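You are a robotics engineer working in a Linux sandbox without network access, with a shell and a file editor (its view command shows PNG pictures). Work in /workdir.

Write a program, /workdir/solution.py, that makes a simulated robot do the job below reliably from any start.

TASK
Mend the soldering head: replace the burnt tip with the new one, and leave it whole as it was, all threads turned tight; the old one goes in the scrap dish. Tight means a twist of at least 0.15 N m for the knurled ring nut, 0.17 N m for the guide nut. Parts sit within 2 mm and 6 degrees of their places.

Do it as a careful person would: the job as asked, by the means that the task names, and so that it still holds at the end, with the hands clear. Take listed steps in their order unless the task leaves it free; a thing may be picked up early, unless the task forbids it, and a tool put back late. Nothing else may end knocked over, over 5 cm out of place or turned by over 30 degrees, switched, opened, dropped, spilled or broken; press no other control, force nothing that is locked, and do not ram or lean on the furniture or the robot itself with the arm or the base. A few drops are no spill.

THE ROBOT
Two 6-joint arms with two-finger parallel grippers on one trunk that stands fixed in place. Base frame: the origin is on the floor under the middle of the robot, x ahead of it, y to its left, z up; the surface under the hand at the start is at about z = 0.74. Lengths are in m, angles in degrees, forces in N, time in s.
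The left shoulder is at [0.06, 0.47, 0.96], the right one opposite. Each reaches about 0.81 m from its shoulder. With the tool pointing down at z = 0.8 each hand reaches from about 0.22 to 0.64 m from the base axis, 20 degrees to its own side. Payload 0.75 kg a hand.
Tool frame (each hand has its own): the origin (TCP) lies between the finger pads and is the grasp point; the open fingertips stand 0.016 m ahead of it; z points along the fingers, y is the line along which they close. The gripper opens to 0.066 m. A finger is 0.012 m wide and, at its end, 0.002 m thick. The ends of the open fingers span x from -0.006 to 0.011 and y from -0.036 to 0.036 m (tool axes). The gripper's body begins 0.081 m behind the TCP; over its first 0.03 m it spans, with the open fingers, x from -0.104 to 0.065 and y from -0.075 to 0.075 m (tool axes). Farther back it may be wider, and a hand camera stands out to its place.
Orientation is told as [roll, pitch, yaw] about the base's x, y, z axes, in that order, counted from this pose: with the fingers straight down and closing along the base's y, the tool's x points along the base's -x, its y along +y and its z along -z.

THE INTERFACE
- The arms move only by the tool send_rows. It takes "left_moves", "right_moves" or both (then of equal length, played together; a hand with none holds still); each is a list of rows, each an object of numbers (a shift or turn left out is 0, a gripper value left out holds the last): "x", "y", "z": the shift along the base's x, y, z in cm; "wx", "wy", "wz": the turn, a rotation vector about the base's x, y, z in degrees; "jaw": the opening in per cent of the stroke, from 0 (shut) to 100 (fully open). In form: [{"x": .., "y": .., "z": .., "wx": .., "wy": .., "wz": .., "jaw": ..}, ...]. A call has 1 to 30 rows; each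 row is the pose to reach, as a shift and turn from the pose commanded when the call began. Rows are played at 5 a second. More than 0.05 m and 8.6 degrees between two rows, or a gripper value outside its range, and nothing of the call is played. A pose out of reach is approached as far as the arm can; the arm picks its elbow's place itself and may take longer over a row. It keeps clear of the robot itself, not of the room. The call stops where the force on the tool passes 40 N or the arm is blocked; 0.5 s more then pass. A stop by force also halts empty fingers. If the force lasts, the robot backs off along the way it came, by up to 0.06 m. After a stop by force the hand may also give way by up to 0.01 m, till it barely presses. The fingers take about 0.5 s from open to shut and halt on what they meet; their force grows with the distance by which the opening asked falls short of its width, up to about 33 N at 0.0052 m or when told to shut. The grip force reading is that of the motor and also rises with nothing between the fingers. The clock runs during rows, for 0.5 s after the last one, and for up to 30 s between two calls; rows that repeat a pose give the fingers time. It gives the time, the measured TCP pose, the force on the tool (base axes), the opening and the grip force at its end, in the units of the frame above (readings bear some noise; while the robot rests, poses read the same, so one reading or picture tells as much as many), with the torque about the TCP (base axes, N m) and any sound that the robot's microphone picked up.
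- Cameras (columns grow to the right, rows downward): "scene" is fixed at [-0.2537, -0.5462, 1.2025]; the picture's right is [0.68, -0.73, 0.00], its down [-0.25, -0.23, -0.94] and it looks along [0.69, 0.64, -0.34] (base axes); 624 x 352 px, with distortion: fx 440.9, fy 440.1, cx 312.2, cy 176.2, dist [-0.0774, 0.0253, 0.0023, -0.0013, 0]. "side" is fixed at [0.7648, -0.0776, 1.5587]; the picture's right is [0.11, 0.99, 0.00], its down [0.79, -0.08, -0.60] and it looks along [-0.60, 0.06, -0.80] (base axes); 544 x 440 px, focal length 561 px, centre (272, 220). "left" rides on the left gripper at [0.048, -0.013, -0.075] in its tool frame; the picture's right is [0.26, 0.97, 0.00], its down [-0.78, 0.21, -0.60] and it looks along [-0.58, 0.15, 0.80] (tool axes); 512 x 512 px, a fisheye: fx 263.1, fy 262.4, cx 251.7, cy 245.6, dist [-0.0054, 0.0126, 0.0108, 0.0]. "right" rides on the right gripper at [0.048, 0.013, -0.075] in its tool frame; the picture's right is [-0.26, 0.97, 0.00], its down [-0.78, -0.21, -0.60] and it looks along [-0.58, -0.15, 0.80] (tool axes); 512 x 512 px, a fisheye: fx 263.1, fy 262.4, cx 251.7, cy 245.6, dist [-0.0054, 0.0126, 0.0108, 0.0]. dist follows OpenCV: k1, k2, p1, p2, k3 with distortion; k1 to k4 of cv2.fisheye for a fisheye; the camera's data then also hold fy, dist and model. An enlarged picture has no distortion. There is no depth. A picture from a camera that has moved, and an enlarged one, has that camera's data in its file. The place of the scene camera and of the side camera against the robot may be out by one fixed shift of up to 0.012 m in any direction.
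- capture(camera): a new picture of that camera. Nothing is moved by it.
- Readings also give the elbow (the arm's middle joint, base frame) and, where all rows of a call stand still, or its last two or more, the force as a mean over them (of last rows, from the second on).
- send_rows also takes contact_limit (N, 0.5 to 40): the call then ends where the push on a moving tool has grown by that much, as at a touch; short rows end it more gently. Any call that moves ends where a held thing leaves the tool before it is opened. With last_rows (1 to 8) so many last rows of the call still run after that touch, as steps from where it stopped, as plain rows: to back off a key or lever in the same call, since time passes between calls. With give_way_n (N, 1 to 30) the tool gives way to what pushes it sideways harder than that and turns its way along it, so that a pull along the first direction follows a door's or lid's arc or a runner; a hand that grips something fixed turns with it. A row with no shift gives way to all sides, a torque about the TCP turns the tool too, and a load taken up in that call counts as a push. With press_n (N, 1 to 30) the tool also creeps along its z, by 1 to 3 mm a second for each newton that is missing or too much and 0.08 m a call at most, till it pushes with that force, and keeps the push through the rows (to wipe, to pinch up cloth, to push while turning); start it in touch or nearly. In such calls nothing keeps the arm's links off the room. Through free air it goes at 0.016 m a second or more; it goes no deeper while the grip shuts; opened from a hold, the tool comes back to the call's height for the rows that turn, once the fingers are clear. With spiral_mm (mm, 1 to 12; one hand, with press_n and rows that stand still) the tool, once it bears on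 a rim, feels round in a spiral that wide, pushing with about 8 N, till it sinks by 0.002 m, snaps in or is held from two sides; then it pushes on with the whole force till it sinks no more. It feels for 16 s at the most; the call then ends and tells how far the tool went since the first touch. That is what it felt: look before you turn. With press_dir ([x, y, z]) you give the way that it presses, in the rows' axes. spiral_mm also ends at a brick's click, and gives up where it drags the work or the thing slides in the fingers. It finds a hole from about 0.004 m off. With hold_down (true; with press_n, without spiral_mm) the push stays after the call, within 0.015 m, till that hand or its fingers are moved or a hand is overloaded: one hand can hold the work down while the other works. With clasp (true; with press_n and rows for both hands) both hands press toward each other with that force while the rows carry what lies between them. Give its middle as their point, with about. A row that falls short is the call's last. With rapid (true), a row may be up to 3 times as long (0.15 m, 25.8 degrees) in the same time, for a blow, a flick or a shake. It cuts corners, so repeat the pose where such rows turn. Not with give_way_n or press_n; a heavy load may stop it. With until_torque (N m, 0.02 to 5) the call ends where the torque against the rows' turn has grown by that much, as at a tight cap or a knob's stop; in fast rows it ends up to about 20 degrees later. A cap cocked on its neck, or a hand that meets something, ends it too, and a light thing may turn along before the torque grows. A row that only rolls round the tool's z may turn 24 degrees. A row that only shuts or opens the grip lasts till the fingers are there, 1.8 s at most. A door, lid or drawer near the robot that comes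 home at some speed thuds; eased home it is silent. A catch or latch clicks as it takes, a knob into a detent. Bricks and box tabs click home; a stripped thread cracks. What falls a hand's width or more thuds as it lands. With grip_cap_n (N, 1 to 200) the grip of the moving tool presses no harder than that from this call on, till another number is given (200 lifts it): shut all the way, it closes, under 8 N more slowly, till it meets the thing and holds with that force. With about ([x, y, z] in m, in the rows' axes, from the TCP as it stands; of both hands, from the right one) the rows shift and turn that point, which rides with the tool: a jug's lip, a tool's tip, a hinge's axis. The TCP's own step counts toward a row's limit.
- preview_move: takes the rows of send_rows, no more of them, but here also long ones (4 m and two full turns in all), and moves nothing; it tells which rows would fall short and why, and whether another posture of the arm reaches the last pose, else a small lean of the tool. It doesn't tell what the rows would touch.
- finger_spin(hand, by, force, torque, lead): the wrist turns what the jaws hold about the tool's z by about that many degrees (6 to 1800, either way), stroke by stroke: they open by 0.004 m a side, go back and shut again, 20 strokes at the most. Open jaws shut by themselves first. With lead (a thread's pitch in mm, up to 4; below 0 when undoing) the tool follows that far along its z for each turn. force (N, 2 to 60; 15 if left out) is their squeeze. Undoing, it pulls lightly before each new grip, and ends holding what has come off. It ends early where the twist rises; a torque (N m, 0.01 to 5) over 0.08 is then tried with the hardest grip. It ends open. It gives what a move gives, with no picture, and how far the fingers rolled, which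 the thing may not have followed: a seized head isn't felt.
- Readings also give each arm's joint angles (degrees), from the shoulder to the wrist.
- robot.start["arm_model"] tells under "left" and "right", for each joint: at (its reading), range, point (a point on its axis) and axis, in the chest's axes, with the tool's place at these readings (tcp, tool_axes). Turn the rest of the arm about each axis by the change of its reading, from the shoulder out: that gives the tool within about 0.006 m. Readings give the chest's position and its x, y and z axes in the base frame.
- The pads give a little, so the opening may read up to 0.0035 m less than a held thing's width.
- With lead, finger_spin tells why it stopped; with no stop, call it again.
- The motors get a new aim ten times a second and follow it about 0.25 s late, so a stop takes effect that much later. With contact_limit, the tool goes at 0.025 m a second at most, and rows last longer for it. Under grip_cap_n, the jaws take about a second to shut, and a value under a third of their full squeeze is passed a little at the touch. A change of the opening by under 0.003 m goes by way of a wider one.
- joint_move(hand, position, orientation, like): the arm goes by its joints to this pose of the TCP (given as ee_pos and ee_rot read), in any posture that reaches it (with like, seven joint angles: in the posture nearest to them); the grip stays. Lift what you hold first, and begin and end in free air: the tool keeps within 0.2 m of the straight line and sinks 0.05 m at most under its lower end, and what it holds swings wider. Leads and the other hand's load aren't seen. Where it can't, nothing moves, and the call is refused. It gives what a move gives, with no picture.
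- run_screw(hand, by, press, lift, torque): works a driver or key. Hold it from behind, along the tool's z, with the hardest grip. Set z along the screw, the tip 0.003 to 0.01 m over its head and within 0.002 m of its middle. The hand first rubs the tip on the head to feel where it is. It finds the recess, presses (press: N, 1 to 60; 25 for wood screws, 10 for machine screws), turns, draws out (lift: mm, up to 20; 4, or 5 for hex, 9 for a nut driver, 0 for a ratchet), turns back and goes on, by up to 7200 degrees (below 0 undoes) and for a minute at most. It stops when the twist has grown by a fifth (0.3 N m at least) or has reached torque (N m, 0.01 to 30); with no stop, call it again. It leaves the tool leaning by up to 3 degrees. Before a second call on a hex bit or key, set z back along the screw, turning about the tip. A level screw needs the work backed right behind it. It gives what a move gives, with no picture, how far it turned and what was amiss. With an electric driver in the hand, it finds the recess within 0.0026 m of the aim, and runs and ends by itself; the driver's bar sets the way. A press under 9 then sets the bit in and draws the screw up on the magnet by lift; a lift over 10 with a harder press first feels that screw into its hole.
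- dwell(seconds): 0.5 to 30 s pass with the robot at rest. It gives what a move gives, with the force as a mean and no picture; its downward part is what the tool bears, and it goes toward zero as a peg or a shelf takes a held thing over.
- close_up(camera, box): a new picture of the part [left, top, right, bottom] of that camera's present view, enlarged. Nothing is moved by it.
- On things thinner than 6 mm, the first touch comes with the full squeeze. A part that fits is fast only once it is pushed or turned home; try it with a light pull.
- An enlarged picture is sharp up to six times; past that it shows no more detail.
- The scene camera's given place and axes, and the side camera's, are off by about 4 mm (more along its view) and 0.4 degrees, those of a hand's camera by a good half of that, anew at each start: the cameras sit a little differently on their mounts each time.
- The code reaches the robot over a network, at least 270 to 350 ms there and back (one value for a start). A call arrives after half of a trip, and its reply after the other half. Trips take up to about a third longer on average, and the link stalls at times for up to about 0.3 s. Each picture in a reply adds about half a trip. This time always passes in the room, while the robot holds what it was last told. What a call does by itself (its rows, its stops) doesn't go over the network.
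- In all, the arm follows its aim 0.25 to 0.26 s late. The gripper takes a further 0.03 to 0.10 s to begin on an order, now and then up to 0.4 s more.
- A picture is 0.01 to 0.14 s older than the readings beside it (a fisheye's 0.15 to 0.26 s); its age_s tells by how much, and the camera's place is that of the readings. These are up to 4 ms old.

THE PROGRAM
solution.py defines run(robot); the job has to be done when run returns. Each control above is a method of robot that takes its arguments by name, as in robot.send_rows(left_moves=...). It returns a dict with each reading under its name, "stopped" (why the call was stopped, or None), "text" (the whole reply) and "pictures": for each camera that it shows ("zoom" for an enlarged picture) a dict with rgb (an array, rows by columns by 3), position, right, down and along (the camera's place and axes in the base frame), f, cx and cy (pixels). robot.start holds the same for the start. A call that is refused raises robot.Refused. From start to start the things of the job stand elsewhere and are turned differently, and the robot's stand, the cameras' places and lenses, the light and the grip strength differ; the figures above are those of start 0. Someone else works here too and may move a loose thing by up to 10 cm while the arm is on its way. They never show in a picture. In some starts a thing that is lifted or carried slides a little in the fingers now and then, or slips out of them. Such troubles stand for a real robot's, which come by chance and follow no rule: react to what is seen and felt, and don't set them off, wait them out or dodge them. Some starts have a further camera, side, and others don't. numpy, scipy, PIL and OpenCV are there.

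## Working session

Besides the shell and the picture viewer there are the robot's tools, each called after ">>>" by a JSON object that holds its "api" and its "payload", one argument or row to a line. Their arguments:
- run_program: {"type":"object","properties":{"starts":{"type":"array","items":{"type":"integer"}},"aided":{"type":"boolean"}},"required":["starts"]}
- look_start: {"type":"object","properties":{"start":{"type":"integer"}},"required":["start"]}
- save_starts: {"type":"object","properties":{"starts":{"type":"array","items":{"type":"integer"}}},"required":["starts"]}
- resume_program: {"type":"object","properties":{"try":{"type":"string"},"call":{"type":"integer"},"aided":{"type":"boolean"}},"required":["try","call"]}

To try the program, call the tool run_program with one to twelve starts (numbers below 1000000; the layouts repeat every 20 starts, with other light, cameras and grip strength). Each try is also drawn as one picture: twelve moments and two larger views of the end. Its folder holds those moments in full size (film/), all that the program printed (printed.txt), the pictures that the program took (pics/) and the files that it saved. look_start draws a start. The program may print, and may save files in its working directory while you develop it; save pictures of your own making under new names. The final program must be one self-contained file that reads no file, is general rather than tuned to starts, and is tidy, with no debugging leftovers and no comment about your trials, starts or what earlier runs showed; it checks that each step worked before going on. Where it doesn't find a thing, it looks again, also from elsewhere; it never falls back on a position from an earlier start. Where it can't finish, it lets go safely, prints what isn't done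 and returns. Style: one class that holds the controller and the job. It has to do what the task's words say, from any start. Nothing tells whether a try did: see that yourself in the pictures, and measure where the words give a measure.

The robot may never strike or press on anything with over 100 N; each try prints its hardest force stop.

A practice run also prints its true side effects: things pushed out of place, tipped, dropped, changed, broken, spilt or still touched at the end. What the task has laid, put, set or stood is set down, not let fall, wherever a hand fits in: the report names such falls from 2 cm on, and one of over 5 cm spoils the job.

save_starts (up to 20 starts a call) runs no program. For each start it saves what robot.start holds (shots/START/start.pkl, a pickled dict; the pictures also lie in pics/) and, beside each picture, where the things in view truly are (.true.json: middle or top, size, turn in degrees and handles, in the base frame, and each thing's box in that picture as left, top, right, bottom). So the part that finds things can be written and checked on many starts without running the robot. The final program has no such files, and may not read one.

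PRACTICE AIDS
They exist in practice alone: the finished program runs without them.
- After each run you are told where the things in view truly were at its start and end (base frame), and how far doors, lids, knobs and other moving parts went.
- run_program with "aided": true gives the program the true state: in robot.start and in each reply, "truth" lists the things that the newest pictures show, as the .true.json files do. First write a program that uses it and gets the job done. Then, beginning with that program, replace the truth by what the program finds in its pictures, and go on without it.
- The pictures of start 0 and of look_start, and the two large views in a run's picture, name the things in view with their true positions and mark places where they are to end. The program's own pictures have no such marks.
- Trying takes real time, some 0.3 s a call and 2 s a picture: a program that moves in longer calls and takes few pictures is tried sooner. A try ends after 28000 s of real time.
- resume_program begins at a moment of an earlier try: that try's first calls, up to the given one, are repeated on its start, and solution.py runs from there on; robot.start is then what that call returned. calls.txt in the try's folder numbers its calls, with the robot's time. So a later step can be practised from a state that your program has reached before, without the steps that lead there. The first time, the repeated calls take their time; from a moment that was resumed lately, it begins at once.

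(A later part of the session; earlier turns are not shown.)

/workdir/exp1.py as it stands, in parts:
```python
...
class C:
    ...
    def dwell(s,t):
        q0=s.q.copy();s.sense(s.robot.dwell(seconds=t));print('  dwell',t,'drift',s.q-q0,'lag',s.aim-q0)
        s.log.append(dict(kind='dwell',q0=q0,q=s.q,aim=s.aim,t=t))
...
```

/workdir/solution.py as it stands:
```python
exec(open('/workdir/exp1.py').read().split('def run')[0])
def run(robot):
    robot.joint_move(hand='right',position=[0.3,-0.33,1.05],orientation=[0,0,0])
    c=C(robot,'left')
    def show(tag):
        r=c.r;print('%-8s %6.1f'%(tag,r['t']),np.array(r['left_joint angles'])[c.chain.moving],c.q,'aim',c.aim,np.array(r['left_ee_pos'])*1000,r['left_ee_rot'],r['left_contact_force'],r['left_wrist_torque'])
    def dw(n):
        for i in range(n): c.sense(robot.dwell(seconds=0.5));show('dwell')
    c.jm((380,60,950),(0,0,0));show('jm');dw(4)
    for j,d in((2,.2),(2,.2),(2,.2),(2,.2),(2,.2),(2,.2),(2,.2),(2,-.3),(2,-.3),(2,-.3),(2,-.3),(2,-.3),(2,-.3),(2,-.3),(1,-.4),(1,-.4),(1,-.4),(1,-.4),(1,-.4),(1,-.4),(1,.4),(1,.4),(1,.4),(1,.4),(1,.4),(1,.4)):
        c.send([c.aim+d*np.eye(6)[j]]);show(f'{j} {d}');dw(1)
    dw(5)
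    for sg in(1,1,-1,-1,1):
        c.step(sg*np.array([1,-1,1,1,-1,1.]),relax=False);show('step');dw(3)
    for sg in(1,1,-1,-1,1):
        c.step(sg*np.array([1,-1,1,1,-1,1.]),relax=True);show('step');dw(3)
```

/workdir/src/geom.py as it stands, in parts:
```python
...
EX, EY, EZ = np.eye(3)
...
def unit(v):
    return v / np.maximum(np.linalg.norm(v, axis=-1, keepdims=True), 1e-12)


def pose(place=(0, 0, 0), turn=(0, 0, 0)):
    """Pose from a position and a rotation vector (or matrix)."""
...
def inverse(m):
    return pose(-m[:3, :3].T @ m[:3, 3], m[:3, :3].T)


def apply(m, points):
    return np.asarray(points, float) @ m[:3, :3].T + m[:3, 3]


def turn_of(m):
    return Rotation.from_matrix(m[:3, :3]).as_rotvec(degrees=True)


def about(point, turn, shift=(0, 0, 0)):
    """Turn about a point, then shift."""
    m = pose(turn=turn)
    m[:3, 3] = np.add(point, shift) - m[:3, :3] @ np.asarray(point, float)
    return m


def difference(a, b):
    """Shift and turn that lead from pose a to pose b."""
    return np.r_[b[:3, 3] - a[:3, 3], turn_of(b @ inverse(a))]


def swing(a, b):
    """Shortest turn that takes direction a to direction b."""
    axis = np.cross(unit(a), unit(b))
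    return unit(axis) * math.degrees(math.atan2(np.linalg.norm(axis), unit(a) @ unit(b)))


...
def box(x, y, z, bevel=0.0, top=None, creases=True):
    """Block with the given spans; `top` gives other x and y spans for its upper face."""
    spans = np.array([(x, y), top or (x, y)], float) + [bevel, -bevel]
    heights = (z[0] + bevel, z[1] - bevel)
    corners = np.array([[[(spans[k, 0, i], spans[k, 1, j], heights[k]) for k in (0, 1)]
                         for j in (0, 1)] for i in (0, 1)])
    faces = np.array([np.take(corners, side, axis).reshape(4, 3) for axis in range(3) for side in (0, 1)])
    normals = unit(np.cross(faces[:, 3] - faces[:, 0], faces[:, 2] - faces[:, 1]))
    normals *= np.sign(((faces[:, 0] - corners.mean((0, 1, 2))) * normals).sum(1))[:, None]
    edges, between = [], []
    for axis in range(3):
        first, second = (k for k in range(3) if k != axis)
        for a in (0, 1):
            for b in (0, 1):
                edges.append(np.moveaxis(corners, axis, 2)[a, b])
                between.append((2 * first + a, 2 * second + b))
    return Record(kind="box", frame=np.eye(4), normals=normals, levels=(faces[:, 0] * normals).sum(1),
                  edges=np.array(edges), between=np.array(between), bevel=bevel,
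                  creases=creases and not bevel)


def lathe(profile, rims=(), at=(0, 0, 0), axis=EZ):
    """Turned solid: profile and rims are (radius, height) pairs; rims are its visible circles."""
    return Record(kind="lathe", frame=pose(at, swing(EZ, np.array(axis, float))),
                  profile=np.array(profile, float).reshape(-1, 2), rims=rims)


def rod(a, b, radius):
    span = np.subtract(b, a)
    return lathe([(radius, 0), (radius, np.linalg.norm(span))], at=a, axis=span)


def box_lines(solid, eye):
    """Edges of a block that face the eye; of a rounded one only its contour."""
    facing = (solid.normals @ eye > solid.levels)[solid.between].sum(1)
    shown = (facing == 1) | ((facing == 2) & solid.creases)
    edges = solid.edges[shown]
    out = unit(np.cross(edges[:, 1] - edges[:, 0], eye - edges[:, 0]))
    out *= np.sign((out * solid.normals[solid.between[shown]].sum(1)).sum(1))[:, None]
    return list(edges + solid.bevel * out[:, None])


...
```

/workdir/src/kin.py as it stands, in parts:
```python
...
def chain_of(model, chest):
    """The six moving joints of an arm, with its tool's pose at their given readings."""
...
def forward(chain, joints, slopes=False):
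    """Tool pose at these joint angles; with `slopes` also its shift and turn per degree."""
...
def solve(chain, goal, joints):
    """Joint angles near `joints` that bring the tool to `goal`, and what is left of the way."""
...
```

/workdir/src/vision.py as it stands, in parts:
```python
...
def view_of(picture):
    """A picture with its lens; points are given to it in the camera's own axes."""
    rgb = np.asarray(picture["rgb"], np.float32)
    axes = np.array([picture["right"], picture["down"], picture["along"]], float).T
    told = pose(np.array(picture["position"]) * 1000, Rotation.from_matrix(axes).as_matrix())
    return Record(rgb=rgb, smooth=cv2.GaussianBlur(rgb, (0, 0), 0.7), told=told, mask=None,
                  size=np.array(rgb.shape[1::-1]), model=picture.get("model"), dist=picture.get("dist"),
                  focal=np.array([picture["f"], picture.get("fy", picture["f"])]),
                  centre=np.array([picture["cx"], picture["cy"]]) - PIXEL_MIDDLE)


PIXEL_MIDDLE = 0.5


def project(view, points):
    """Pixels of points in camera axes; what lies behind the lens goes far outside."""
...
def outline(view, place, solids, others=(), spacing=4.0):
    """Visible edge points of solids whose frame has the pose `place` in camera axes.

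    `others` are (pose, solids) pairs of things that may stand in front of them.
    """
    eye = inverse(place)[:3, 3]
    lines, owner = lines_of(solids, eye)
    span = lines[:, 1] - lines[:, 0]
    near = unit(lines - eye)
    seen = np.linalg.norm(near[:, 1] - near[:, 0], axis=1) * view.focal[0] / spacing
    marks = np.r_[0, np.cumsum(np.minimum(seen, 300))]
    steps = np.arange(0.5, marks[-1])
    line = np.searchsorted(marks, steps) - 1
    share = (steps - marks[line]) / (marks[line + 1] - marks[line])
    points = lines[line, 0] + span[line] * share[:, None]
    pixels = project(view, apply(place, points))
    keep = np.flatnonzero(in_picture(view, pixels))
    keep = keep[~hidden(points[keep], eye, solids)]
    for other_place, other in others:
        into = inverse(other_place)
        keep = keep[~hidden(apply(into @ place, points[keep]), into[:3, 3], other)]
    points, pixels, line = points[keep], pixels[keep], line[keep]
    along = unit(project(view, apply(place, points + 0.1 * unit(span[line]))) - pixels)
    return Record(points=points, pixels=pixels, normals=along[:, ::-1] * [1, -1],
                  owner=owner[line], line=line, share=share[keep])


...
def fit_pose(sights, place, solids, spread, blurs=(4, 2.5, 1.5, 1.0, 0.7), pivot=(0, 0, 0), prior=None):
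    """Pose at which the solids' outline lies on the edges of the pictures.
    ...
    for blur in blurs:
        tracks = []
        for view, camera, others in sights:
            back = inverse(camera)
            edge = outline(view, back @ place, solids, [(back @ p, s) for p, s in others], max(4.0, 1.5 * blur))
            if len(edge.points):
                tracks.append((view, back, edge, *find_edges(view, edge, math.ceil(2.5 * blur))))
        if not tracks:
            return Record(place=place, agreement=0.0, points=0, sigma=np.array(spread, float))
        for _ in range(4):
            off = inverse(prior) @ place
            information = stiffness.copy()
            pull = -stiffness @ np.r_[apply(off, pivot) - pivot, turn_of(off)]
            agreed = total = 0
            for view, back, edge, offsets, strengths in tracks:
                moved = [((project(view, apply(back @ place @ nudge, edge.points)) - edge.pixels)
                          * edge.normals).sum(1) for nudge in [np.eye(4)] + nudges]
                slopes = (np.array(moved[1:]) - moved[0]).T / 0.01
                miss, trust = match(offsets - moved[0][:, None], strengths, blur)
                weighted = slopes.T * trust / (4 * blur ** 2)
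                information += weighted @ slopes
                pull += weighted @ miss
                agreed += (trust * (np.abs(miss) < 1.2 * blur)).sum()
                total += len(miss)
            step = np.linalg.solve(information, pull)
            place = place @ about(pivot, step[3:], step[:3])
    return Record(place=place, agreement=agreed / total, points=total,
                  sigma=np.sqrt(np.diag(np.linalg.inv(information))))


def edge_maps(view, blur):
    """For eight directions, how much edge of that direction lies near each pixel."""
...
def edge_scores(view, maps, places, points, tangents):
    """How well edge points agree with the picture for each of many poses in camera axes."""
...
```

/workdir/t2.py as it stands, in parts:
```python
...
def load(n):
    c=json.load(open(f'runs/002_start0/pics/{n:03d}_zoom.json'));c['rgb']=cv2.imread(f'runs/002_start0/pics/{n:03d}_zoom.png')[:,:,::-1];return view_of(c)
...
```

```bash
cd /workdir
cat > t9.py <<'EOF'
exec(open('src/geom.py').read()+open('src/vision.py').read()+open('src/kin.py').read())
import pickle,json
np.set_printoptions(linewidth=200,suppress=True,precision=2)
DOWN=np.diag([-1.,1,-1])
M={'left':[],'right':[]}
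for s in range(20):
    st=pickle.load(open(f'shots/{s}/start.pkl','rb'))
    for h in M:
        ch=chain_of(st['arm_model'][h],np.array([0,0,960.]));m=inverse(ch.tool)@view_of(st['pictures'][h]).told
        M[h].append(np.r_[m[:3,3],turn_of(m)])
for h in M: print(h,np.mean(M[h],0),np.std(M[h],0))
print(st['arm_model']['left'],st['chest position'],st['chest axes'])
def T(p,yaw,lean): return pose(p,(0,0,yaw))@pose(turn=(0,-lean,0))@pose(turn=DOWN)
def ok(ch,g):
    q,e=solve(ch,g,ch.at.copy());return e<0.05 and q[2]>22
seen=set()
for s in range(20):
    st=pickle.load(open(f'shots/{s}/start.pkl','rb'))
    tr={t['name']:np.array(t['centre'])*1000 for t in json.load(open(f'shots/{s}/pics/000_left.true.json'))['things']+json.load(open(f'shots/{s}/pics/000_right.true.json'))['things'] if 'centre' in t}
    O=tr['burnt tip']*[1,1,0];line=f'{s:2d} {O[:2]} dish {(tr["scrap dish"]-O)[:2]} '
    for h in M:
        ch=chain_of(st['arm_model'][h],np.array([0,0,960.]));line+=' | '+h
        for n,p in(('gn',O+(0,-70,915)),('head',O+(0,0,935)),('new',O+(50,-180,840)),('dish',tr['scrap dish']*[1,1,0]+(0,0,820))):
            az=np.degrees(np.arctan2(p[1]-ch.points[1][1],p[0]-ch.points[1][0]))
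            line+=f' {n} '+str(next((l for l in range(0,70,5) if ok(ch,T(p,az,l))),'-'))
    print(line)
ch=chain_of(st['arm_model']['left'],np.array([0,0,960.]))
for e in(10,14,18,22,26,30,40):
    q=ch.at.copy();q[2]=e;t=forward(ch,q);print(e,np.linalg.norm(t[:3,3]-t[:3,2]*np.linalg.norm(ch.tool[:3,3]-ch.points[4])-ch.points[1]))
EOF
OMP_NUM_THREADS=1 python t9.py
```

```text
left [ 47.68 -12.63 -75.17 -31.16 -23.97  72.44] [0.31 0.22 0.12 0.05 0.04 0.04]
right [ 47.66  12.61 -74.84 -25.68 -33.36 100.8 ] [0.41 0.35 0.12 0.06 0.04 0.04]
{'at': [38.5, -1.5, 0.0, 90.86, 0.09, 91.47, 38.24], 'range': [[-175.0, 175.0], [-104.0, 70.0], [0.0, 0.0], [2.0, 178.0], [-175.0, 175.0], [-105.0, 126.0], [-175.0, 175.0]], 'point': [[0.06, 0.47, -0.048], [0.06, 0.47, 0.0], [0.06, 0.47, 0.0], [0.1004, 0.4378, 0.3015], [0.2569, 0.3133, 0.3037], [0.3352, 0.2511, 0.3048], [0.3339, 0.2519, 0.2001]], 'axis': [[0.0, 0.0, -1.0], [0.6226, 0.7826, 0.0], [0.0, 0.0, 0.0], [0.6226, 0.7826, 0.0], [-0.7825, 0.6225, -0.0112], [0.6226, 0.7826, -0.0017], [0.0123, -0.0076, 0.9999]], 'slides': [False, False, False, False, False, False, False], 'tcp': [0.3328, 0.2526, 0.1051], 'tool_axes': [[-0.9999, 0.0037, 0.0115], [0.0038, 1.0, 0.0076], [-0.0115, 0.0076, -0.9999]]} [-0.0, -0.0, 0.96] [[1.0, 0.0, 0.0], [0.0, 1.0, 0.0], [0.0, 0.0, 1.0]]
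 0 [350.  40.] dish [  25. -274.]  | left gn 0 head 0 new 30 dish 60 | right gn 0 head 5 new 0 dish 0
 1 [400.  40.] dish [  35. -258.]  | left gn 10 head 0 new 40 dish - | right gn 0 head 15 new 0 dish 0
 2 [350.  90.] dish [ -20. -213.]  | left gn 0 head 0 new 20 dish 15 | right gn 0 head 15 new 0 dish 0
 3 [350. 240.] dish [  59. -281.]  | left gn 0 head 0 new 0 dish 10 | right gn 35 head 60 new 10 dish 0
 4 [400.  90.] dish [  56. -272.]  | left gn 0 head 0 new 25 dish 55 | right gn 5 head 25 new 0 dish 0
 5 [400.  90.] dish [ -29. -169.]  | left gn 0 head 0 new 25 dish 10 | right gn 5 head 25 new 0 dish 0
 6 [400. 190.] dish [ -45. -185.]  | left gn 0 head 0 new 5 dish 0 | right gn 30 head 50 new 10 dish 0
 7 [400. 190.] dish [  34. -254.]  | left gn 0 head 0 new 5 dish 15 | right gn 30 head 50 new 10 dish 0
 8 [350. 140.] dish [  50. -278.]  | left gn 0 head 0 new 5 dish 30 | right gn 10 head 30 new 0 dish 0
 9 [400.  90.] dish [ -35. -227.]  | left gn 0 head 0 new 25 dish 25 | right gn 5 head 25 new 0 dish 0
10 [350.  90.] dish [ -18. -152.]  | left gn 0 head 0 new 20 dish 0 | right gn 0 head 15 new 0 dish 0
11 [450.  90.] dish [ -45. -185.]  | left gn 5 head 0 new 35 dish 20 | right gn 15 head 30 new 0 dish 0
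12 [400.  90.] dish [ -45. -185.]  | left gn 0 head 0 new 25 dish 15 | right gn 5 head 25 new 0 dish 0
13 [400.  90.] dish [ -35. -203.]  | left gn 0 head 0 new 25 dish 20 | right gn 5 head 25 new 0 dish 0
14 [400. 190.] dish [ -45. -185.]  | left gn 0 head 0 new 5 dish 0 | right gn 30 head 50 new 10 dish 0
15 [400. 190.] dish [ -33. -184.]  | left gn 0 head 0 new 5 dish 0 | right gn 30 head 50 new 10 dish 0
16 [350.  90.] dish [ -45. -185.]  | left gn 0 head 0 new 20 dish 5 | right gn 0 head 15 new 0 dish 0
17 [400.  90.] dish [   2. -260.]  | left gn 0 head 0 new 25 dish 40 | right gn 5 head 25 new 0 dish 0
18 [350. 140.] dish [  18. -274.]  | left gn 0 head 0 new 5 dish 25 | right gn 10 head 30 new 0 dish 0
19 [400. 190.] dish [ -45. -185.]  | left gn 0 head 0 new 5 dish 0 | right gn 30 head 50 new 10 dish 0
10 605.7890500982286
14 605.6439998475107
18 604.7611373303547
22 603.1415384932762
26 600.7871771497872
30 597.7009225835216
40 586.8101191685104
```

```bash
cd /workdir && python - <<'EOF'
import re
s=open('src/vision.py').read()
s=s.replace('''            return Record(place=place, agreement=0.0, points=0, sigma=np.array(spread, float))''','''            return Record(place=place, agreement=0.0, points=0, doubt=np.linalg.inv(stiffness))''')
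s=s.replace('''    return Record(place=place, agreement=agreed / total, points=total,
                  sigma=np.sqrt(np.diag(np.linalg.inv(information))))''','''    return Record(place=place, agreement=agreed / total, points=total, doubt=np.linalg.inv(information))''')
s=s.replace('''            off = inverse(prior) @ place
            information = stiffness.copy()
            pull = -stiffness @ np.r_[apply(off, pivot) - pivot, turn_of(off)]''','''            information = stiffness.copy()
            pull = -stiffness @ offset(prior, place, pivot)''')
s=s.replace('''PIXEL_MIDDLE = 0.5


''','').replace('- PIXEL_MIDDLE','- 0.5')
s+='''

def best_of(view, places, solids, others=(), blur=2.5, count=1):
    """Those of many similar poses (camera axes) whose outline agrees best with the picture."""
    middle = places[len(places) // 2]
    edge = outline(view, middle, solids, others, 8)
    if not len(edge.points):
        return [middle]
    scores = edge_scores(view, edge_maps(view, blur), places, edge.points, edge.tangents)
    return places[np.argsort(-scores)[:count]]


def turned_copies(place, view, reach):
    """A pose in camera axes as it would appear with the camera turned by up to `reach`."""
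    step = math.degrees(3 / view.focal[0])
    pan = np.arange(-round(reach / step), round(reach / step) + 1) * step
    roll = np.arange(-round(reach / 2), round(reach / 2) + 1) * 2.0
    turns = np.stack(np.meshgrid(pan, pan, roll), -1).reshape(-1, 3)
    copies = np.tile(np.eye(4), (len(turns), 1, 1))
    copies[:, :3, :3] = Rotation.from_rotvec(turns, degrees=True).as_matrix()
    return copies @ place
'''
s=s.replace('''    along = unit(project(view, apply(place, points + 0.1 * unit(span[line]))) - pixels)
    return Record(points=points, pixels=pixels, normals=along[:, ::-1] * [1, -1],''','''    tangents = unit(span[line])
    along = unit(project(view, apply(place, points + 0.1 * tangents)) - pixels)
    return Record(points=points, tangents=tangents, pixels=pixels, normals=along[:, ::-1] * [1, -1],''')
open('src/vision.py','w').write(s)
s=open('src/geom.py').read()
s=s.replace('''def swing(a, b):''','''def offset(a, b, pivot):
    """Shift of the pivot and turn that lead from pose a to pose b, in a's own axes."""
    step = inverse(a) @ b
    return np.r_[apply(step, pivot) - pivot, turn_of(step)]


def between(a, b, share):
    way = difference(a, b) * share
    return about(a[:3, 3], way[3:], way[:3]) @ a


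def swing(a, b):''')
s=s.replace('edges, between = [], []','edges, sides = [], []').replace('between.append(','sides.append(').replace('between=np.array(between)','sides=np.array(sides)').replace('solid.between','solid.sides')
open('src/geom.py','w').write(s)
EOF
cat > src/kit.py <<'EOF'


# ---------------------------------------------------------------- the kit and the hand
# Kit frame: z is the height above the floor, the origin lies on the soldering head's axis.

STUD = np.array([0.0, -70.0, 0.0])
HOLDER = np.array([72.0, 165.0, 0.0])
NEW_TIP_BLOCK = np.array([50.0, -180.0, 0.0])
BOARD_TOP, PAD_TOP = 748.0, 751.0
KIT_MIDDLE = np.array([0.0, 0.0, 800.0])


def block_with_hole(at, radius):
    return [box((at[0] - 20, at[0] + 20), (at[1] - 20, at[1] + 20), (BOARD_TOP, 762)),
            lathe([], [(radius, 762)], at)]


KIT = [
    box((-110, 110), (-280, 240), (740, BOARD_TOP), 1.6),        # board
    box((-90.5, 34.5), (110.3, 220.1), (BOARD_TOP, 750.8)),      # pad
    box((-55, 55), (-85, 85), (BOARD_TOP, 760), 1.35),           # base of the stand
    box((-19, 19), (-25, 25), (757, 804), 1.3),                  # body of the head
    box((19.4, 26.8), (-29.7, 29.7), (760, 776)),                # rails
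    box((-26.8, -19.4), (-29.7, 29.7), (760, 776)),
    box((-7.8, 7.8), (-79.8, -25), (778.3, 794.3)),              # arm and post of the guide
    box((-7.8, 7.8), (-79.8, -46.3), (793, 848.1)),
    lathe([(8.9, 804), (8.9, 817)], [(8.9, 804)]),               # collar
    *block_with_hole(HOLDER, 8.0),
    *block_with_hole(NEW_TIP_BLOCK, 6.9),
]

# Each loose part has its origin in the middle of its foot.
TIP = [lathe([(6, 0), (6, 2), (4.5, 2), (4.5, 44.2), (3.6, 50.3), (1.0, 60)], [(6, 0), (6, 2)])]
SLEEVE = [lathe([(7.3, 0), (7.3, 2), (6.2, 2), (6.2, 36)], [(7.3, 0), (7.3, 2), (6.2, 36)])]
RING_NUT = [lathe([(13.1, 1), (13.1, 10), (12.5, 10), (12.5, 16.5)], [(13.1, 1), (12.5, 16.5), (6.55, 16.5)])]
GUIDE_NUT = [lathe([(6.9, 0), (6.9, 6), (12.5, 6), (12.5, 14)], [(12.5, 6), (12.5, 14), (3.3, 14)])]
WIRE = [(0, 28.6, 34), (0, 28.6, 52.9), (0, 32.5, 56.9), (0, 46, 58.5), (0, 66.8, 48.2)]
GUIDE = [box((-8.95, 8.95), (-11.7, 32), (0, 10.3)), box((-8.95, 8.95), (25.5, 32), (9, 34.3)),
         lathe([], [(2.25, 10.3)], (0, 18.1, 0)), *(rod(a, b, 1.6) for a, b in zip(WIRE, WIRE[1:]))]


def fingers(gap, back=-25.0):
    """The two finger wedges in the tool frame, from their tips to `back`."""
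    share = (16 - back) / 41
    x = (1.7 - 14.6 * share, 11.6 + 7.9 * share)
    y = np.array([-0.1 + 4.1 * share, 1.7 + 18.7 * share]) + gap / 2
    return [box(x, side * y, (back, 16), top=((1.7, 11.6), side * (gap / 2 + np.array([-0.1, 1.7]))), creases=False)
            for side in (1, -1)]


def pointing(heading, lean=0.0):
    """Tool axes with the fingers down, closing across `heading` and leaning out along it."""
    return (pose(turn=heading * EZ) @ pose(turn=-lean * EY))[:3, :3] @ np.diag([-1.0, 1.0, -1.0])
EOF
cat > src/job.py <<'EOF'


# ---------------------------------------------------------------- the controller and the job

class Trouble(Exception):
    """A step that could not be done."""


class SolderingHeadRepair:

    def __init__(self, robot):
        self.robot = robot
        self.arms = [self.new_arm(name) for name in ("left", "right")]
        part = lambda name, solids, place: Record(name=name, solids=solids, home=pose(place), place=pose(place))
        self.guide_nut = part("guide nut", GUIDE_NUT, STUD + 858 * EZ)
        self.guide = part("wire guide", GUIDE, STUD + 848 * EZ)
        self.ring_nut = part("ring nut", RING_NUT, 825 * EZ)
        self.sleeve = part("sleeve", SLEEVE, 834 * EZ)
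        self.old_tip = part("burnt tip", TIP, 832 * EZ)
        self.new_tip = part("new tip", TIP, 832 * EZ)
        self.new_tip.place = pose(NEW_TIP_BLOCK + BOARD_TOP * EZ)
        self.parts = [self.guide_nut, self.guide, self.ring_nut, self.sleeve, self.old_tip, self.new_tip]
        self.sense(robot.start)

    def new_arm(self, name):
        start = self.robot.start
        chain = chain_of(start["arm_model"][name], np.array(start["chest position"]) * 1000)
        mount = inverse(chain.tool) @ view_of(start["pictures"][name]).told
        return Record(name=name, chain=chain, told_mount=mount, mount=mount, kit=np.eye(4), slip=np.zeros(6),
                      doubt=np.diag(np.square(FIRST_DOUBT)), seen_at=chain.at, aim=None, lags=LAGS.copy(),
                      held=None, grip=None)

    # ------------------------------------------------------------ readings and moves

    def sense(self, reply):
        for arm in self.arms:
            read = lambda key: np.array(reply[f"{arm.name}_{key}"], float)
            axes = Rotation.from_euler("xyz", read("ee_rot"), degrees=True).as_matrix() @ pointing(0)
            arm.joints = solve(arm.chain, pose(read("ee_pos") * 1000, axes), read("joint angles")[arm.chain.moving])[0]
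            arm.gap, arm.force, arm.torque = read("finger_gap") * 1000, read("contact_force"), read("wrist_torque")
        return reply

    def hand(self, arm, joints=None):
        """True pose of the tool in the kit frame."""
        return inverse(arm.kit) @ forward(arm.chain, (arm.joints if joints is None else joints) + arm.slip)

    def joints_for(self, arm, goal, near=None):
        """Joint readings at which the tool truly is at `goal`; None where it cannot be."""
        near = arm.joints if near is None else near
        joints, miss = solve(arm.chain, arm.kit @ goal, near + arm.slip)
        joints = joints - arm.slip
        inside = ((joints > arm.chain.range[:, 0] + 2) & (joints < arm.chain.range[:, 1] - 2)).all()
        return joints if miss < 0.05 and inside else None

    def swing_to(self, arm, joints):
        """Free-air move by the joints; it also makes the commanded pose known."""
        goal = forward(arm.chain, joints)
        angles = Rotation.from_matrix(goal[:3, :3] @ pointing(0)).as_euler("xyz", degrees=True)
        like = np.zeros(7)
        like[arm.chain.moving] = joints
        self.sense(self.robot.joint_move(hand=arm.name, position=(goal[:3, 3] / 1000).tolist(),
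                                         orientation=angles.tolist(), like=like.tolist()))
        arm.aim = joints.copy()

    def send(self, arm, aims, gaps=None, **options):
        """Plays commanded joint angles, and finger gaps, as rows."""
        gaps = [None] * len(aims) if gaps is None else gaps
        for first in range(0, len(aims), 30):
            origin, rows = forward(arm.chain, arm.aim), []
            for aim, gap in zip(aims[first:first + 30], gaps[first:first + 30]):
                way = difference(origin, forward(arm.chain, aim)) * [0.1, 0.1, 0.1, 1, 1, 1]
                rows.append(dict(zip(("x", "y", "z", "wx", "wy", "wz"), way.tolist())))
                if gap is not None:
                    rows[-1]["jaw"] = float(np.clip(100 * gap / STROKE, 0, 100))
            reply = self.sense(self.robot.send_rows(**{f"{arm.name}_moves": rows}, **options))
            arm.aim = aim.copy()
            if reply["stopped"]:
                arm.aim = arm.joints + arm.lags.mean(0)
                return reply["stopped"]
        return None

    def follow(self, arm, path, gap=None, free=True):
        """Leads the joints along a path, taking up each one's friction lag where it sets off."""
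        at, lag, aims = arm.joints, arm.aim - arm.joints, []
        way = np.zeros(6, int)
        for joints in path:
            way = np.where(np.abs(joints - at) > STILL, np.sign(joints - at), way).astype(int)
            at = np.where(np.abs(joints - at) > STILL, joints, at)
            aims.append((at, way))
        sets_off = np.array([next((way[k] for _, way in aims if way[k]), 0) for k in range(6)])
        lag_for = lambda way: np.where(way == 0, lag, np.where(way > 0, arm.lags[1], arm.lags[0]))
        aims = [arm.joints + lag_for(sets_off)] + [at + lag_for(np.where(way, way, sets_off)) for at, way in aims]
        before = arm.joints
        stop = self.send(arm, aims, [gap] * len(aims))
        if free and not stop:
            for k in np.flatnonzero(np.abs(at - before) > 2 * STILL):
                side = int(way[k] > 0)
                learnt = arm.lags[side, k] + LEARNING[k] * (arm.aim[k] - arm.joints[k] - arm.lags[side, k])
                arm.lags[side, k] = np.clip(learnt, LAGS[side, k] - LAG_PLAY[k], LAGS[side, k] + LAG_PLAY[k])
        return stop

    def glide(self, arm, goal, speed=100.0, gap=None, free=True):
        """Moves the tool on a straight line, setting off and ending softly."""
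        start = self.hand(arm)
        way = difference(start, goal)
        count = math.ceil(max(8 * np.linalg.norm(way[:3]) / speed, np.linalg.norm(way[3:]) / 4.5, 1))
        path = [arm.joints]
        for share in 0.5 - 0.5 * np.cos(np.pi * np.arange(1, count + 1) / count):
            path.append(self.joints_for(arm, between(start, goal, share), path[-1]))
            if path[-1] is None:
                raise Trouble(f"the {arm.name} hand cannot reach {np.round(goal[:3, 3])}")
        return self.follow(arm, path[1:], gap, free)

    def miss(self, arm, goal, point):
        """Shift that `point` of the tool still has to make, and the turn, to be at `goal`."""
        now = self.hand(arm)
        return np.r_[apply(goal, point) - apply(now, point), difference(now, goal)[3:]]

    def settle(self, arm, goal, point=(0, 0, 10), across=0.4, height=1.5, turn=0.7, tries=8):
        for _ in range(tries):
            miss = self.miss(arm, goal, point)
            if np.linalg.norm(miss[:2]) < across and abs(miss[2]) < height and np.linalg.norm(miss[3:]) < turn:
                return True
            self.glide(arm, goal, 30)
        return False

    def set_gap(self, arm, gap):
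        self.send(arm, [arm.aim] * 2, [gap] * 2)

    # ------------------------------------------------------------ seeing

    def picture(self, arm):
        view = view_of(self.robot.capture(camera=arm.name)["pictures"][arm.name])
        return self.noted(arm, view)

    def enlarged(self, arm, whole, point, size):
        """Close-up of `size` mm around a point of the kit frame."""
        spot = apply(inverse(self.camera(arm, whole)), point)
        half = np.clip(whole.focal[0] * math.atan2(size / 2, np.linalg.norm(spot)), 43, 130)
        u, v = np.clip(project(whole, spot), half, whole.size - half)
        window = [int(u - half), int(v - half), int(u + half), int(v + half)]
        return self.noted(arm, view_of(self.robot.close_up(camera=arm.name, box=window)["pictures"]["zoom"]))

    def noted(self, arm, view):
        """Adds to a hand camera's view the joint readings at which it was taken."""
        arm.joints = solve(arm.chain, view.told @ inverse(arm.told_mount), arm.joints)[0]
        view.joints = arm.joints
        return view

    def camera(self, arm, view):
        return self.hand(arm, view.joints) @ arm.mount

    def in_the_way(self, arm, view, but=None):
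        """Poses and solids of the fingers and of the loose parts."""
        hand = self.hand(arm, view.joints)
        things = [(hand, fingers(arm.gap, -70))]
        things += [(hand @ arm.grip if part is arm.held else part.place, part.solids)
                   for part in self.parts if part is not but and (part is arm.held or part.place is not None)]
        return things

    def revised(self, arm, change):
        """An arm's calibration after a small change: joint slips, kit place, camera mount."""
        return Record(chain=arm.chain, slip=arm.slip + change[:6], kit=arm.kit @ pose(change[6:9], change[9] * EZ),
                      mount=arm.mount @ pose(change[10:13], change[13:]))

    def believe(self, arm, predict, fit, pivot, floor):
        """Kalman step: revises the calibration so that `predict` meets a fitted pose."""
        for _ in range(2):
            expected = predict(arm)
            slopes = np.array([offset(expected, predict(self.revised(arm, step)), pivot)
                               for step in np.eye(16) * 0.01]).T / 0.01
            spread = slopes @ arm.doubt @ slopes.T + 2 * fit.doubt + np.diag(np.square(floor))
            gain = arm.doubt @ slopes.T @ np.linalg.inv(spread)
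            miss = offset(expected, fit.place, pivot)
            vars(arm).update(vars(self.revised(arm, gain @ miss)))
            if np.abs(miss).max() < 2:
                break
        arm.doubt = arm.doubt - gain @ slopes @ arm.doubt

    def calibrate_mount(self, arm):
        """Finds where the camera truly sits from the outline of the open fingers."""
        whole = self.picture(arm)
        view = self.enlarged(arm, whole, apply(self.hand(arm), (5, 0, 5)), 98)
        fit = fit_pose([(view, np.eye(4), ())], inverse(arm.mount), fingers(arm.gap), (3, 3, 3, 0.15, 0.15, 0.15),
                       (16, 12, 8, 6, 4, 3, 2, 1.5, 1, 1), arm.mount[:3, 3])
        if fit.agreement < 0.5:
            return False
        arm.mount = inverse(fit.place)
        return True

    def look(self, arm, view=None, search=0.0):
        """Takes a picture and corrects the arm's calibration by the kit's outline in it."""
        view = view or self.picture(arm)
        moved = min(np.linalg.norm((view.joints - arm.seen_at) * [1, 1, 1, 0.5, 0.5, 0.2]) / 30, 1.0)
        arm.doubt = arm.doubt + np.diag(np.square(DRIFT)) * (0.05 + moved)
        arm.seen_at = view.joints
        predict = lambda state: inverse(self.hand(state, view.joints) @ state.mount)
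        for reach in (search, 7.0):
            place = predict(arm)
            others = [(place @ at, solids) for at, solids in self.in_the_way(arm, view)]
            if reach:
                place = best_of(view, turned_copies(place, view, reach), KIT, others)[0]
            fit = fit_pose([(view, np.eye(4), others)], place, KIT, (10, 10, 10, 4, 4, 4), (4, 2.5, 1.5, 1, 0.7, 0.7),
                           KIT_MIDDLE)
            if fit.agreement > 0.45 and fit.points > 120:
                self.believe(arm, predict, fit, KIT_MIDDLE, (0.08, 0.08, 0.15, 0.04, 0.04, 0.04))
                view.fit = fit
                return view
        raise Trouble(f"the {arm.name} camera does not see the kit")
EOF
cat > src/consts.py <<'EOF'


# ---------------------------------------------------------------- how the arms behave

STROKE = 66.0
# Commanded minus reached joint angle after a move downward (first row) and upward (second row).
LAGS = np.array([[-0.15, -1.9, -0.85, -0.18, -0.2, -0.18], [0.12, -0.25, -0.1, 0.18, 0.2, 0.18]])
LAG_PLAY = np.array([0.15, 0.7, 0.4, 0.12, 0.15, 0.12])
LEARNING = np.array([0.3, 0.5, 0.25, 0.15, 0.15, 0.15])
STILL = np.array([0.025, 0.08, 0.06, 0.06, 0.06, 0.15])
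# Doubt about the calibration: six joint slips, the kit's shift and turn, the camera's mount.
FIRST_DOUBT = np.array([1, 1, 1, 2.5, 2.5, 3, 20, 20, 5, 3, 0.4, 0.3, 0.4, 0.2, 0.2, 0.2])
DRIFT = np.array([0.03, 0.05, 0.05, 0.15, 0.15, 0.15, 0.4, 0.4, 0.5, 0, 0, 0, 0, 0, 0, 0])
EOF
cat > build.py <<'EOF'
import sys
parts=['geom','vision','kin','kit','consts','job']
s=''.join(open(f'/workdir/src/{p}.py').read() for p in parts)
open('/workdir/core.py','w').write(s)
if len(sys.argv)>1: s+='\n'+open('/workdir/dev.py').read()+'\n'+open(sys.argv[1]).read()
else: s+=open('/workdir/src/main.py').read()
open('/workdir/solution.py','w').write(s)
EOF
cat > dev.py <<'EOF'
import pickle,os,time,glob
np.set_printoptions(linewidth=200,suppress=True,precision=2)
def draw(view,items,scale=1):
    im=cv2.resize(np.clip(view.rgb,0,255).astype(np.uint8)[:,:,::-1],None,fx=scale,fy=scale,interpolation=cv2.INTER_CUBIC)
    for (place,solids,others),col in zip(items,[(0,255,0),(0,0,255),(255,0,255),(0,255,255),(255,255,0)]*5):
        e=outline(view,place,solids,others,5)
        for u in e.pixels: cv2.circle(im,tuple(int(x) for x in np.rint(((u+0.5)*scale-0.5)*16)),10,col,-1,cv2.LINE_AA,4)
    return im
class Spy:
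    def __init__(s,robot,n=0): s.r=robot;s.n=n;s.start=robot.start;s.Refused=robot.Refused;s.truth={};s.last=robot.start;s.note(robot.start)
    def note(s,r):
        for t in r.get('truth') or []:
            if 'centre' in t:s.truth[t['name']]=t
    def __getattr__(s,k):
        f=getattr(s.r,k)
        def g(**a):
            s.n+=1;r=f(**a);s.note(r)
            if 't' in r:s.last=r
            if r.get('stopped'):print('  STOP',s.n,k,r['stopped'])
            for l in r['text'].split('\n'):
                if 'sound' in l.lower() or 'heard' in l.lower():print('  SOUND',s.n,l)
            return r
        return g
class Dev(SolderingHeadRepair):
    def __init__(s,robot):
        super().__init__(Spy(robot));s.O=None
    @classmethod
    def resume(cls,robot,path):
        s=cls.__new__(cls);d,n=pickle.load(open(path,'rb'));vars(s).update(d);s.robot=Spy(robot,n);return s
    def mark(s,name):
        s.sense(s.robot.dwell(seconds=0.5))
        pickle.dump(({k:v for k,v in vars(s).items() if k!='robot'},s.robot.n),open(f'state_{name}.pkl','wb'));print('MARK',name,s.robot.n)
    def seed(s):
        s.O=np.array(s.robot.truth['burnt tip']['centre'])*[1000,1000,0]
        for a in s.arms:a.kit=pose(s.O)
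    def tr(s,name):
        t=s.robot.truth.get(name)
        return None if t is None else f"{name}: {np.array(t['centre'])*1000-s.O} yaw {t['yaw']} tilt {t['tilt']}"
    def show(s,arm,view,tag):
        b=inverse(s.camera(arm,view));th=[(b@p,so) for p,so in s.in_the_way(arm,view)]+[(b,KIT)]
        cv2.imwrite(f'd{s.robot.n:04d}_{tag}.png',draw(view,[(p,so,[t for t in th if t[1] is not so]) for p,so in th[::-1]]))
    def state(s,arm,tag=''):
        h=s.hand(arm);print(f'{s.robot.n:4d} {tag:10s} tcp',h[:3,3],'z',h[:2,2]*57.3,'hd %.1f gap %.1f'%(math.degrees(math.atan2(-h[1,0],-h[0,0])),arm.gap),'F',arm.force,'M',arm.torque,'g',s.robot.last.get(arm.name+'_gripper_force'))
EOF
cat > exp3.py <<'EOF'
def run(robot):
    s=Dev(robot);s.seed();L,R=s.arms
    for a in s.arms:
        print(s.calibrate_mount(a),offset(a.told_mount,a.mount,(0,0,0)))
        v=s.look(a,search=7);print(v.fit.agreement,a.slip,a.kit[:3,3]);s.show(a,v,'first')
    s.swing_to(R,np.array([10,0,90,0,90,10.]))
    s.swing_to(L,s.joints_for(L,pose((0,-40,980),pointing(0))))
    s.look(L)
    rng=np.random.default_rng(0);res=[]
    for c,hd in(((0,-70,945),-90),((0,0,935),0),((-30,160,830),0)):
        if c[2]<900:s.glide(L,pose((-30,160,935),pointing(hd)),200)
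        s.glide(L,pose(c,pointing(hd)),200);h0=s.hand(L);v=s.look(L);print('look',v.fit.agreement,difference(h0,s.hand(L)))
        for k in range(5):
            g=pose(c+rng.normal(size=3)*[3,3,5],pointing(hd));e=[]
            for i in range(6):
                s.glide(L,g,30);m=s.miss(L,g,(0,0,30));e.append('%.2f/%4.1f/%.1f'%(np.linalg.norm(m[:2]),m[2],np.linalg.norm(m[3:])))
            h0=s.hand(L);v=s.look(L);print(' '.join(e),'look',difference(h0,s.hand(L)))
        print(L.lags)
    print(L.slip,L.kit[:3,3],offset(L.told_mount,L.mount,(0,0,0)))
EOF
python build.py exp3.py
```

```text
(no output)
```

>>> {"api": "run_program", "payload": {
  "starts": [2],
  "aided": true
}}

```text
start 2: the program ran to its end; ended at 160 s after 121 calls; force stops 0; side effects: none; picture: runs/010_start2/film.png
truly, at the start (base frame, m): new tip middle [0.4, -0.09, 0.778], turned -90.0 degrees; tip sleeve middle [0.35, 0.09, 0.852], turned -90.0 degrees; wire guide middle [0.35, 0.048, 0.878], turned -90.0 degrees; knurled ring nut middle [0.35, 0.09, 0.833], turned -90.0 degrees; guide nut middle [0.35, 0.02, 0.865], turned -90.0 degrees; burnt tip middle [0.35, 0.09, 0.862], turned -90.0 degrees; scrap dish top [0.33, -0.123, 0.752], turned 86.0 degrees; service stand middle [0.35, 0.09, 0.809], turned -90.0 degrees; brown kit board middle [0.35, 0.07, 0.751], turned -90.0 degrees; scrap dish middle [0.33, -0.123, 0.758], turned 86.0 degrees; soldering head leaflet middle [0.613, -0.011, 0.873], turned -93.0 degrees
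truly, at the end (base frame, m): new tip middle [0.4, -0.09, 0.778], turned -90.0 degrees; tip sleeve middle [0.35, 0.09, 0.852], turned -90.0 degrees; wire guide middle [0.35, 0.048, 0.878], turned -90.0 degrees; knurled ring nut middle [0.35, 0.09, 0.833], turned -90.0 degrees; guide nut middle [0.35, 0.02, 0.865], turned -90.0 degrees; burnt tip middle [0.35, 0.09, 0.862], turned -90.0 degrees; scrap dish top [0.33, -0.123, 0.752], turned 86.0 degrees; service stand middle [0.35, 0.09, 0.809], turned -90.0 degrees; brown kit board middle [0.35, 0.07, 0.751], turned -90.0 degrees; scrap dish middle [0.33, -0.123, 0.758], turned 86.0 degrees; soldering head leaflet middle [0.613, -0.011, 0.873], turned -93.0 degrees
58162142848 [-0.27  0.07  0.08  0.8   1.71  1.07] [339.92  88.15  -0.96]
look 0.7009337347702936 [-3.24 -1.87 -0.22  0.07 -0.02  0.03]
0.57/ 1.2/0.3 0.40/-0.2/0.2 1.17/-0.8/0.2 1.09/ 2.4/0.4 1.57/-1.4/0.4 0.58/ 2.8/0.2 look [-0.    0.69  0.12 -0.03 -0.02  0.02]
0.90/-0.5/0.1 0.61/-0.5/0.1 0.76/ 1.4/0.2 1.01/ 0.9/0.3 0.49/ 0.6/0.2 0.28/-1.2/0.2 look [ 0.11  0.91 -0.05 -0.07  0.05 -0.03]
0.57/ 0.7/0.3 0.72/-3.4/0.3 0.62/ 1.7/0.2 1.33/ 2.9/0.4 1.77/-1.2/0.3 0.85/-0.3/0.2 look [ 0.06  0.76 -0.08 -0.11  0.05  0.04]
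1.29/ 2.5/0.3 1.01/ 3.0/0.4 0.79/-2.6/0.2 0.35/-2.1/0.2 0.66/-1.6/0.2 0.32/-0.2/0.2 look [ 0.22  0.93 -0.14 -0.05  0.07 -0.04]
0.56/ 0.4/0.1 0.59/ 1.0/0.2 0.51/ 1.6/0.2 0.32/-0.3/0.2 0.35/-1.0/0.1 1.82/ 2.4/0.3 look [ 0.07  0.75  0.   -0.02  0.09  0.03]
[[-0.15 -2.24 -0.91 -0.19 -0.29 -0.19]
 [ 0.14 -0.17 -0.04  0.18  0.34  0.19]]
look 0.6495981722023493 [ 1.36  2.89  0.21 -0.09  0.08  0.12]
0.66/-0.7/0.1 1.17/-0.6/0.3 0.21/-0.7/0.1 0.81/-0.8/0.2 1.41/ 2.7/0.2 1.24/ 0.1/0.3 look [-0.2   0.53 -0.18  0.02 -0.07 -0.09]
1.74/-0.3/0.4 1.67/-0.6/0.3 1.87/ 1.6/0.5 1.33/ 0.8/0.4 0.75/-0.5/0.1 0.74/-0.8/0.1 look [-0.3   0.37  0.03 -0.04 -0.01 -0.03]
1.92/ 0.2/0.2 1.40/-0.8/0.5 1.32/-0.4/0.2 0.48/-0.1/0.1 0.92/ 0.2/0.2 0.84/ 0.7/0.3 look [-0.77  0.18  0.07 -0.02 -0.02  0.08]
0.80/ 0.4/0.2 2.61/ 1.4/0.5 0.54/ 0.4/0.2 0.77/-0.4/0.3 0.40/ 1.0/0.2 1.25/ 0.3/0.2 look [-0.7   0.18 -0.23  0.04 -0.03 -0.  ]
0.90/ 0.3/0.3 0.76/ 0.7/0.2 0.66/ 0.6/0.2 0.66/ 0.6/0.2 0.31/ 0.7/0.2 1.06/ 0.6/0.2 look [-0.52  0.02 -0.06 -0.08  0.    0.04]
[[-0.19 -1.88 -0.63 -0.15 -0.26 -0.11]
 [ 0.21 -0.46  0.05  0.2   0.19  0.18]]
look 0.7131279898756582 [-1.1   0.04 -1.77  0.04  0.08  0.07]
1.88/-0.1/0.4 0.93/ 0.2/0.2 1.09/ 0.6/0.3 0.04/-0.3/0.2 0.61/-0.4/0.2 0.77/-0.1/0.4 look [-0.45  0.28 -0.29 -0.02  0.    0.04]
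0.83/-0.5/0.1 0.97/-0.0/0.2 1.33/-0.6/0.2 1.60/-1.3/0.4 1.08/ 0.7/0.4 0.62/-0.9/0.2 look [-0.36 -0.05 -0.07 -0.   -0.04 -0.05]
0.43/-0.3/0.1 0.39/-1.1/0.2 2.17/-0.1/0.3 1.49/ 0.0/0.2 0.62/-0.7/0.3 0.67/ 0.2/0.1 look [-0.44  0.07 -0.17  0.03 -0.    0.03]
0.50/ 0.1/0.3 0.38/ 0.1/0.3 0.94/-1.2/0.3 0.69/ 0.4/0.2 0.22/ 0.5/0.2 1.27/ 0.0/0.3 look [-0.36  0.23 -0.12 -0.02  0.04  0.04]
0.72/ 0.4/0.4 0.85/ 0.4/0.1 0.98/-0.3/0.2 0.44/-0.1/0.3 1.00/ 1.2/0.1 0.91/-0.4/0.3 look [-0.47  0.14  0.2   0.02 -0.07 -0.  ]
[[-0.16 -1.65 -0.57 -0.13 -0.26 -0.18]
 [ 0.27 -0.38  0.11  0.17  0.18  0.3 ]]
[ 0.1   0.09  0.54 -1.74 -2.96  1.91] [358.32  95.43  -2.21] [ 1.26 -3.2  -4.69  0.    0.05 -0.08]
```

```bash
cd /workdir && cat runs/010_start2/printed.txt | cut -c1-250 | head -60
```

```text
True [ 1.45 -4.14 -5.92  0.    0.06 -0.1 ]
0.7430999172508219 [ 0.14 -0.07 -0.14 -1.99 -2.41  0.43] [357.68  96.67   1.16]
True [-3.69 -3.22  0.26 -0.02 -0.03 -0.02]
0.6244858162142848 [-0.27  0.07  0.08  0.8   1.71  1.07] [339.92  88.15  -0.96]
look 0.7009337347702936 [-3.24 -1.87 -0.22  0.07 -0.02  0.03]
0.57/ 1.2/0.3 0.40/-0.2/0.2 1.17/-0.8/0.2 1.09/ 2.4/0.4 1.57/-1.4/0.4 0.58/ 2.8/0.2 look [-0.    0.69  0.12 -0.03 -0.02  0.02]
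0.90/-0.5/0.1 0.61/-0.5/0.1 0.76/ 1.4/0.2 1.01/ 0.9/0.3 0.49/ 0.6/0.2 0.28/-1.2/0.2 look [ 0.11  0.91 -0.05 -0.07  0.05 -0.03]
0.57/ 0.7/0.3 0.72/-3.4/0.3 0.62/ 1.7/0.2 1.33/ 2.9/0.4 1.77/-1.2/0.3 0.85/-0.3/0.2 look [ 0.06  0.76 -0.08 -0.11  0.05  0.04]
1.29/ 2.5/0.3 1.01/ 3.0/0.4 0.79/-2.6/0.2 0.35/-2.1/0.2 0.66/-1.6/0.2 0.32/-0.2/0.2 look [ 0.22  0.93 -0.14 -0.05  0.07 -0.04]
0.56/ 0.4/0.1 0.59/ 1.0/0.2 0.51/ 1.6/0.2 0.32/-0.3/0.2 0.35/-1.0/0.1 1.82/ 2.4/0.3 look [ 0.07  0.75  0.   -0.02  0.09  0.03]
[[-0.15 -2.24 -0.91 -0.19 -0.29 -0.19]
 [ 0.14 -0.17 -0.04  0.18  0.34  0.19]]
look 0.6495981722023493 [ 1.36  2.89  0.21 -0.09  0.08  0.12]
0.66/-0.7/0.1 1.17/-0.6/0.3 0.21/-0.7/0.1 0.81/-0.8/0.2 1.41/ 2.7/0.2 1.24/ 0.1/0.3 look [-0.2   0.53 -0.18  0.02 -0.07 -0.09]
1.74/-0.3/0.4 1.67/-0.6/0.3 1.87/ 1.6/0.5 1.33/ 0.8/0.4 0.75/-0.5/0.1 0.74/-0.8/0.1 look [-0.3   0.37  0.03 -0.04 -0.01 -0.03]
1.92/ 0.2/0.2 1.40/-0.8/0.5 1.32/-0.4/0.2 0.48/-0.1/0.1 0.92/ 0.2/0.2 0.84/ 0.7/0.3 look [-0.77  0.18  0.07 -0.02 -0.02  0.08]
0.80/ 0.4/0.2 2.61/ 1.4/0.5 0.54/ 0.4/0.2 0.77/-0.4/0.3 0.40/ 1.0/0.2 1.25/ 0.3/0.2 look [-0.7   0.18 -0.23  0.04 -0.03 -0.  ]
0.90/ 0.3/0.3 0.76/ 0.7/0.2 0.66/ 0.6/0.2 0.66/ 0.6/0.2 0.31/ 0.7/0.2 1.06/ 0.6/0.2 look [-0.52  0.02 -0.06 -0.08  0.    0.04]
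[[-0.19 -1.88 -0.63 -0.15 -0.26 -0.11]
 [ 0.21 -0.46  0.05  0.2   0.19  0.18]]
look 0.7131279898756582 [-1.1   0.04 -1.77  0.04  0.08  0.07]
1.88/-0.1/0.4 0.93/ 0.2/0.2 1.09/ 0.6/0.3 0.04/-0.3/0.2 0.61/-0.4/0.2 0.77/-0.1/0.4 look [-0.45  0.28 -0.29 -0.02  0.    0.04]
0.83/-0.5/0.1 0.97/-0.0/0.2 1.33/-0.6/0.2 1.60/-1.3/0.4 1.08/ 0.7/0.4 0.62/-0.9/0.2 look [-0.36 -0.05 -0.07 -0.   -0.04 -0.05]
0.43/-0.3/0.1 0.39/-1.1/0.2 2.17/-0.1/0.3 1.49/ 0.0/0.2 0.62/-0.7/0.3 0.67/ 0.2/0.1 look [-0.44  0.07 -0.17  0.03 -0.    0.03]
0.50/ 0.1/0.3 0.38/ 0.1/0.3 0.94/-1.2/0.3 0.69/ 0.4/0.2 0.22/ 0.5/0.2 1.27/ 0.0/0.3 look [-0.36  0.23 -0.12 -0.02  0.04  0.04]
0.72/ 0.4/0.4 0.85/ 0.4/0.1 0.98/-0.3/0.2 0.44/-0.1/0.3 1.00/ 1.2/0.1 0.91/-0.4/0.3 look [-0.47  0.14  0.2   0.02 -0.07 -0.  ]
[[-0.16 -1.65 -0.57 -0.13 -0.26 -0.18]
 [ 0.27 -0.38  0.11  0.17  0.18  0.3 ]]
[ 0.1   0.09  0.54 -1.74 -2.96  1.91] [358.32  95.43  -2.21] [ 1.26 -3.2  -4.69  0.    0.05 -0.08]
```

```bash
cd /workdir && python - <<'EOF'
s=open('src/kit.py').read()
s=s.replace("x = (1.7 - 14.6 * share, 11.6 + 7.9 * share)","x = (-1.9 - 14.6 * share, 8.0 + 7.9 * share)").replace("top=((1.7, 11.6)","top=((-1.9, 8.0)")
open('src/kit.py','w').write(s)
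EOF
cat > exp4.py <<'EOF'
def run(robot):
    s=Dev(robot);s.seed();L,R=s.arms
    for a in s.arms:
        print(s.calibrate_mount(a),offset(a.told_mount,a.mount,(0,0,0)))
        v=s.look(a,search=7)
    s.swing_to(R,np.array([10,0,90,0,90,10.]))
    s.swing_to(L,s.joints_for(L,pose((0,-40,980),pointing(0))))
    s.look(L)
    def lk(tag,zoom=None):
        h0=s.hand(L);v=s.look(L);print('look',tag,round(v.fit.agreement,2),difference(h0,s.hand(L)));s.show(L,v,tag)
        if zoom is not None:s.show(L,s.enlarged(L,v,zoom,50),tag+'z')
    at=lambda z,hd:pose(STUD+z*EZ,pointing(hd))
    s.glide(L,at(945,-90),200,gap=40);lk('a');s.settle(L,at(945,-90));lk('b',STUD+868*EZ)
    s.glide(L,at(900,-125),50,gap=34);lk('c');s.settle(L,at(900,-125));s.glide(L,at(879,-125),30);s.settle(L,at(879,-125));lk('d',STUD+868*EZ)
    s.mark('nut')
    for k in range(12):
        s.set_gap(L,0);s.state(L,'shut')
        for hd in((-115,-105,-90,-55) if k==0 else(-55,)):
            g=about(STUD,(hd+125)*EZ)@at(s.hand(L)[2,3],-125)
            s.glide(L,g,free=False);s.state(L,'turn')
        s.set_gap(L,33)
        s.glide(L,at(879,-125));s.state(L,'back')
        if k%2==0:lk('e',STUD+868*EZ)
        else:s.picture(L)
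        print(s.tr('guide nut'))
    s.mark('end')
EOF
python build.py exp4.py
```

```text
(no output)
```

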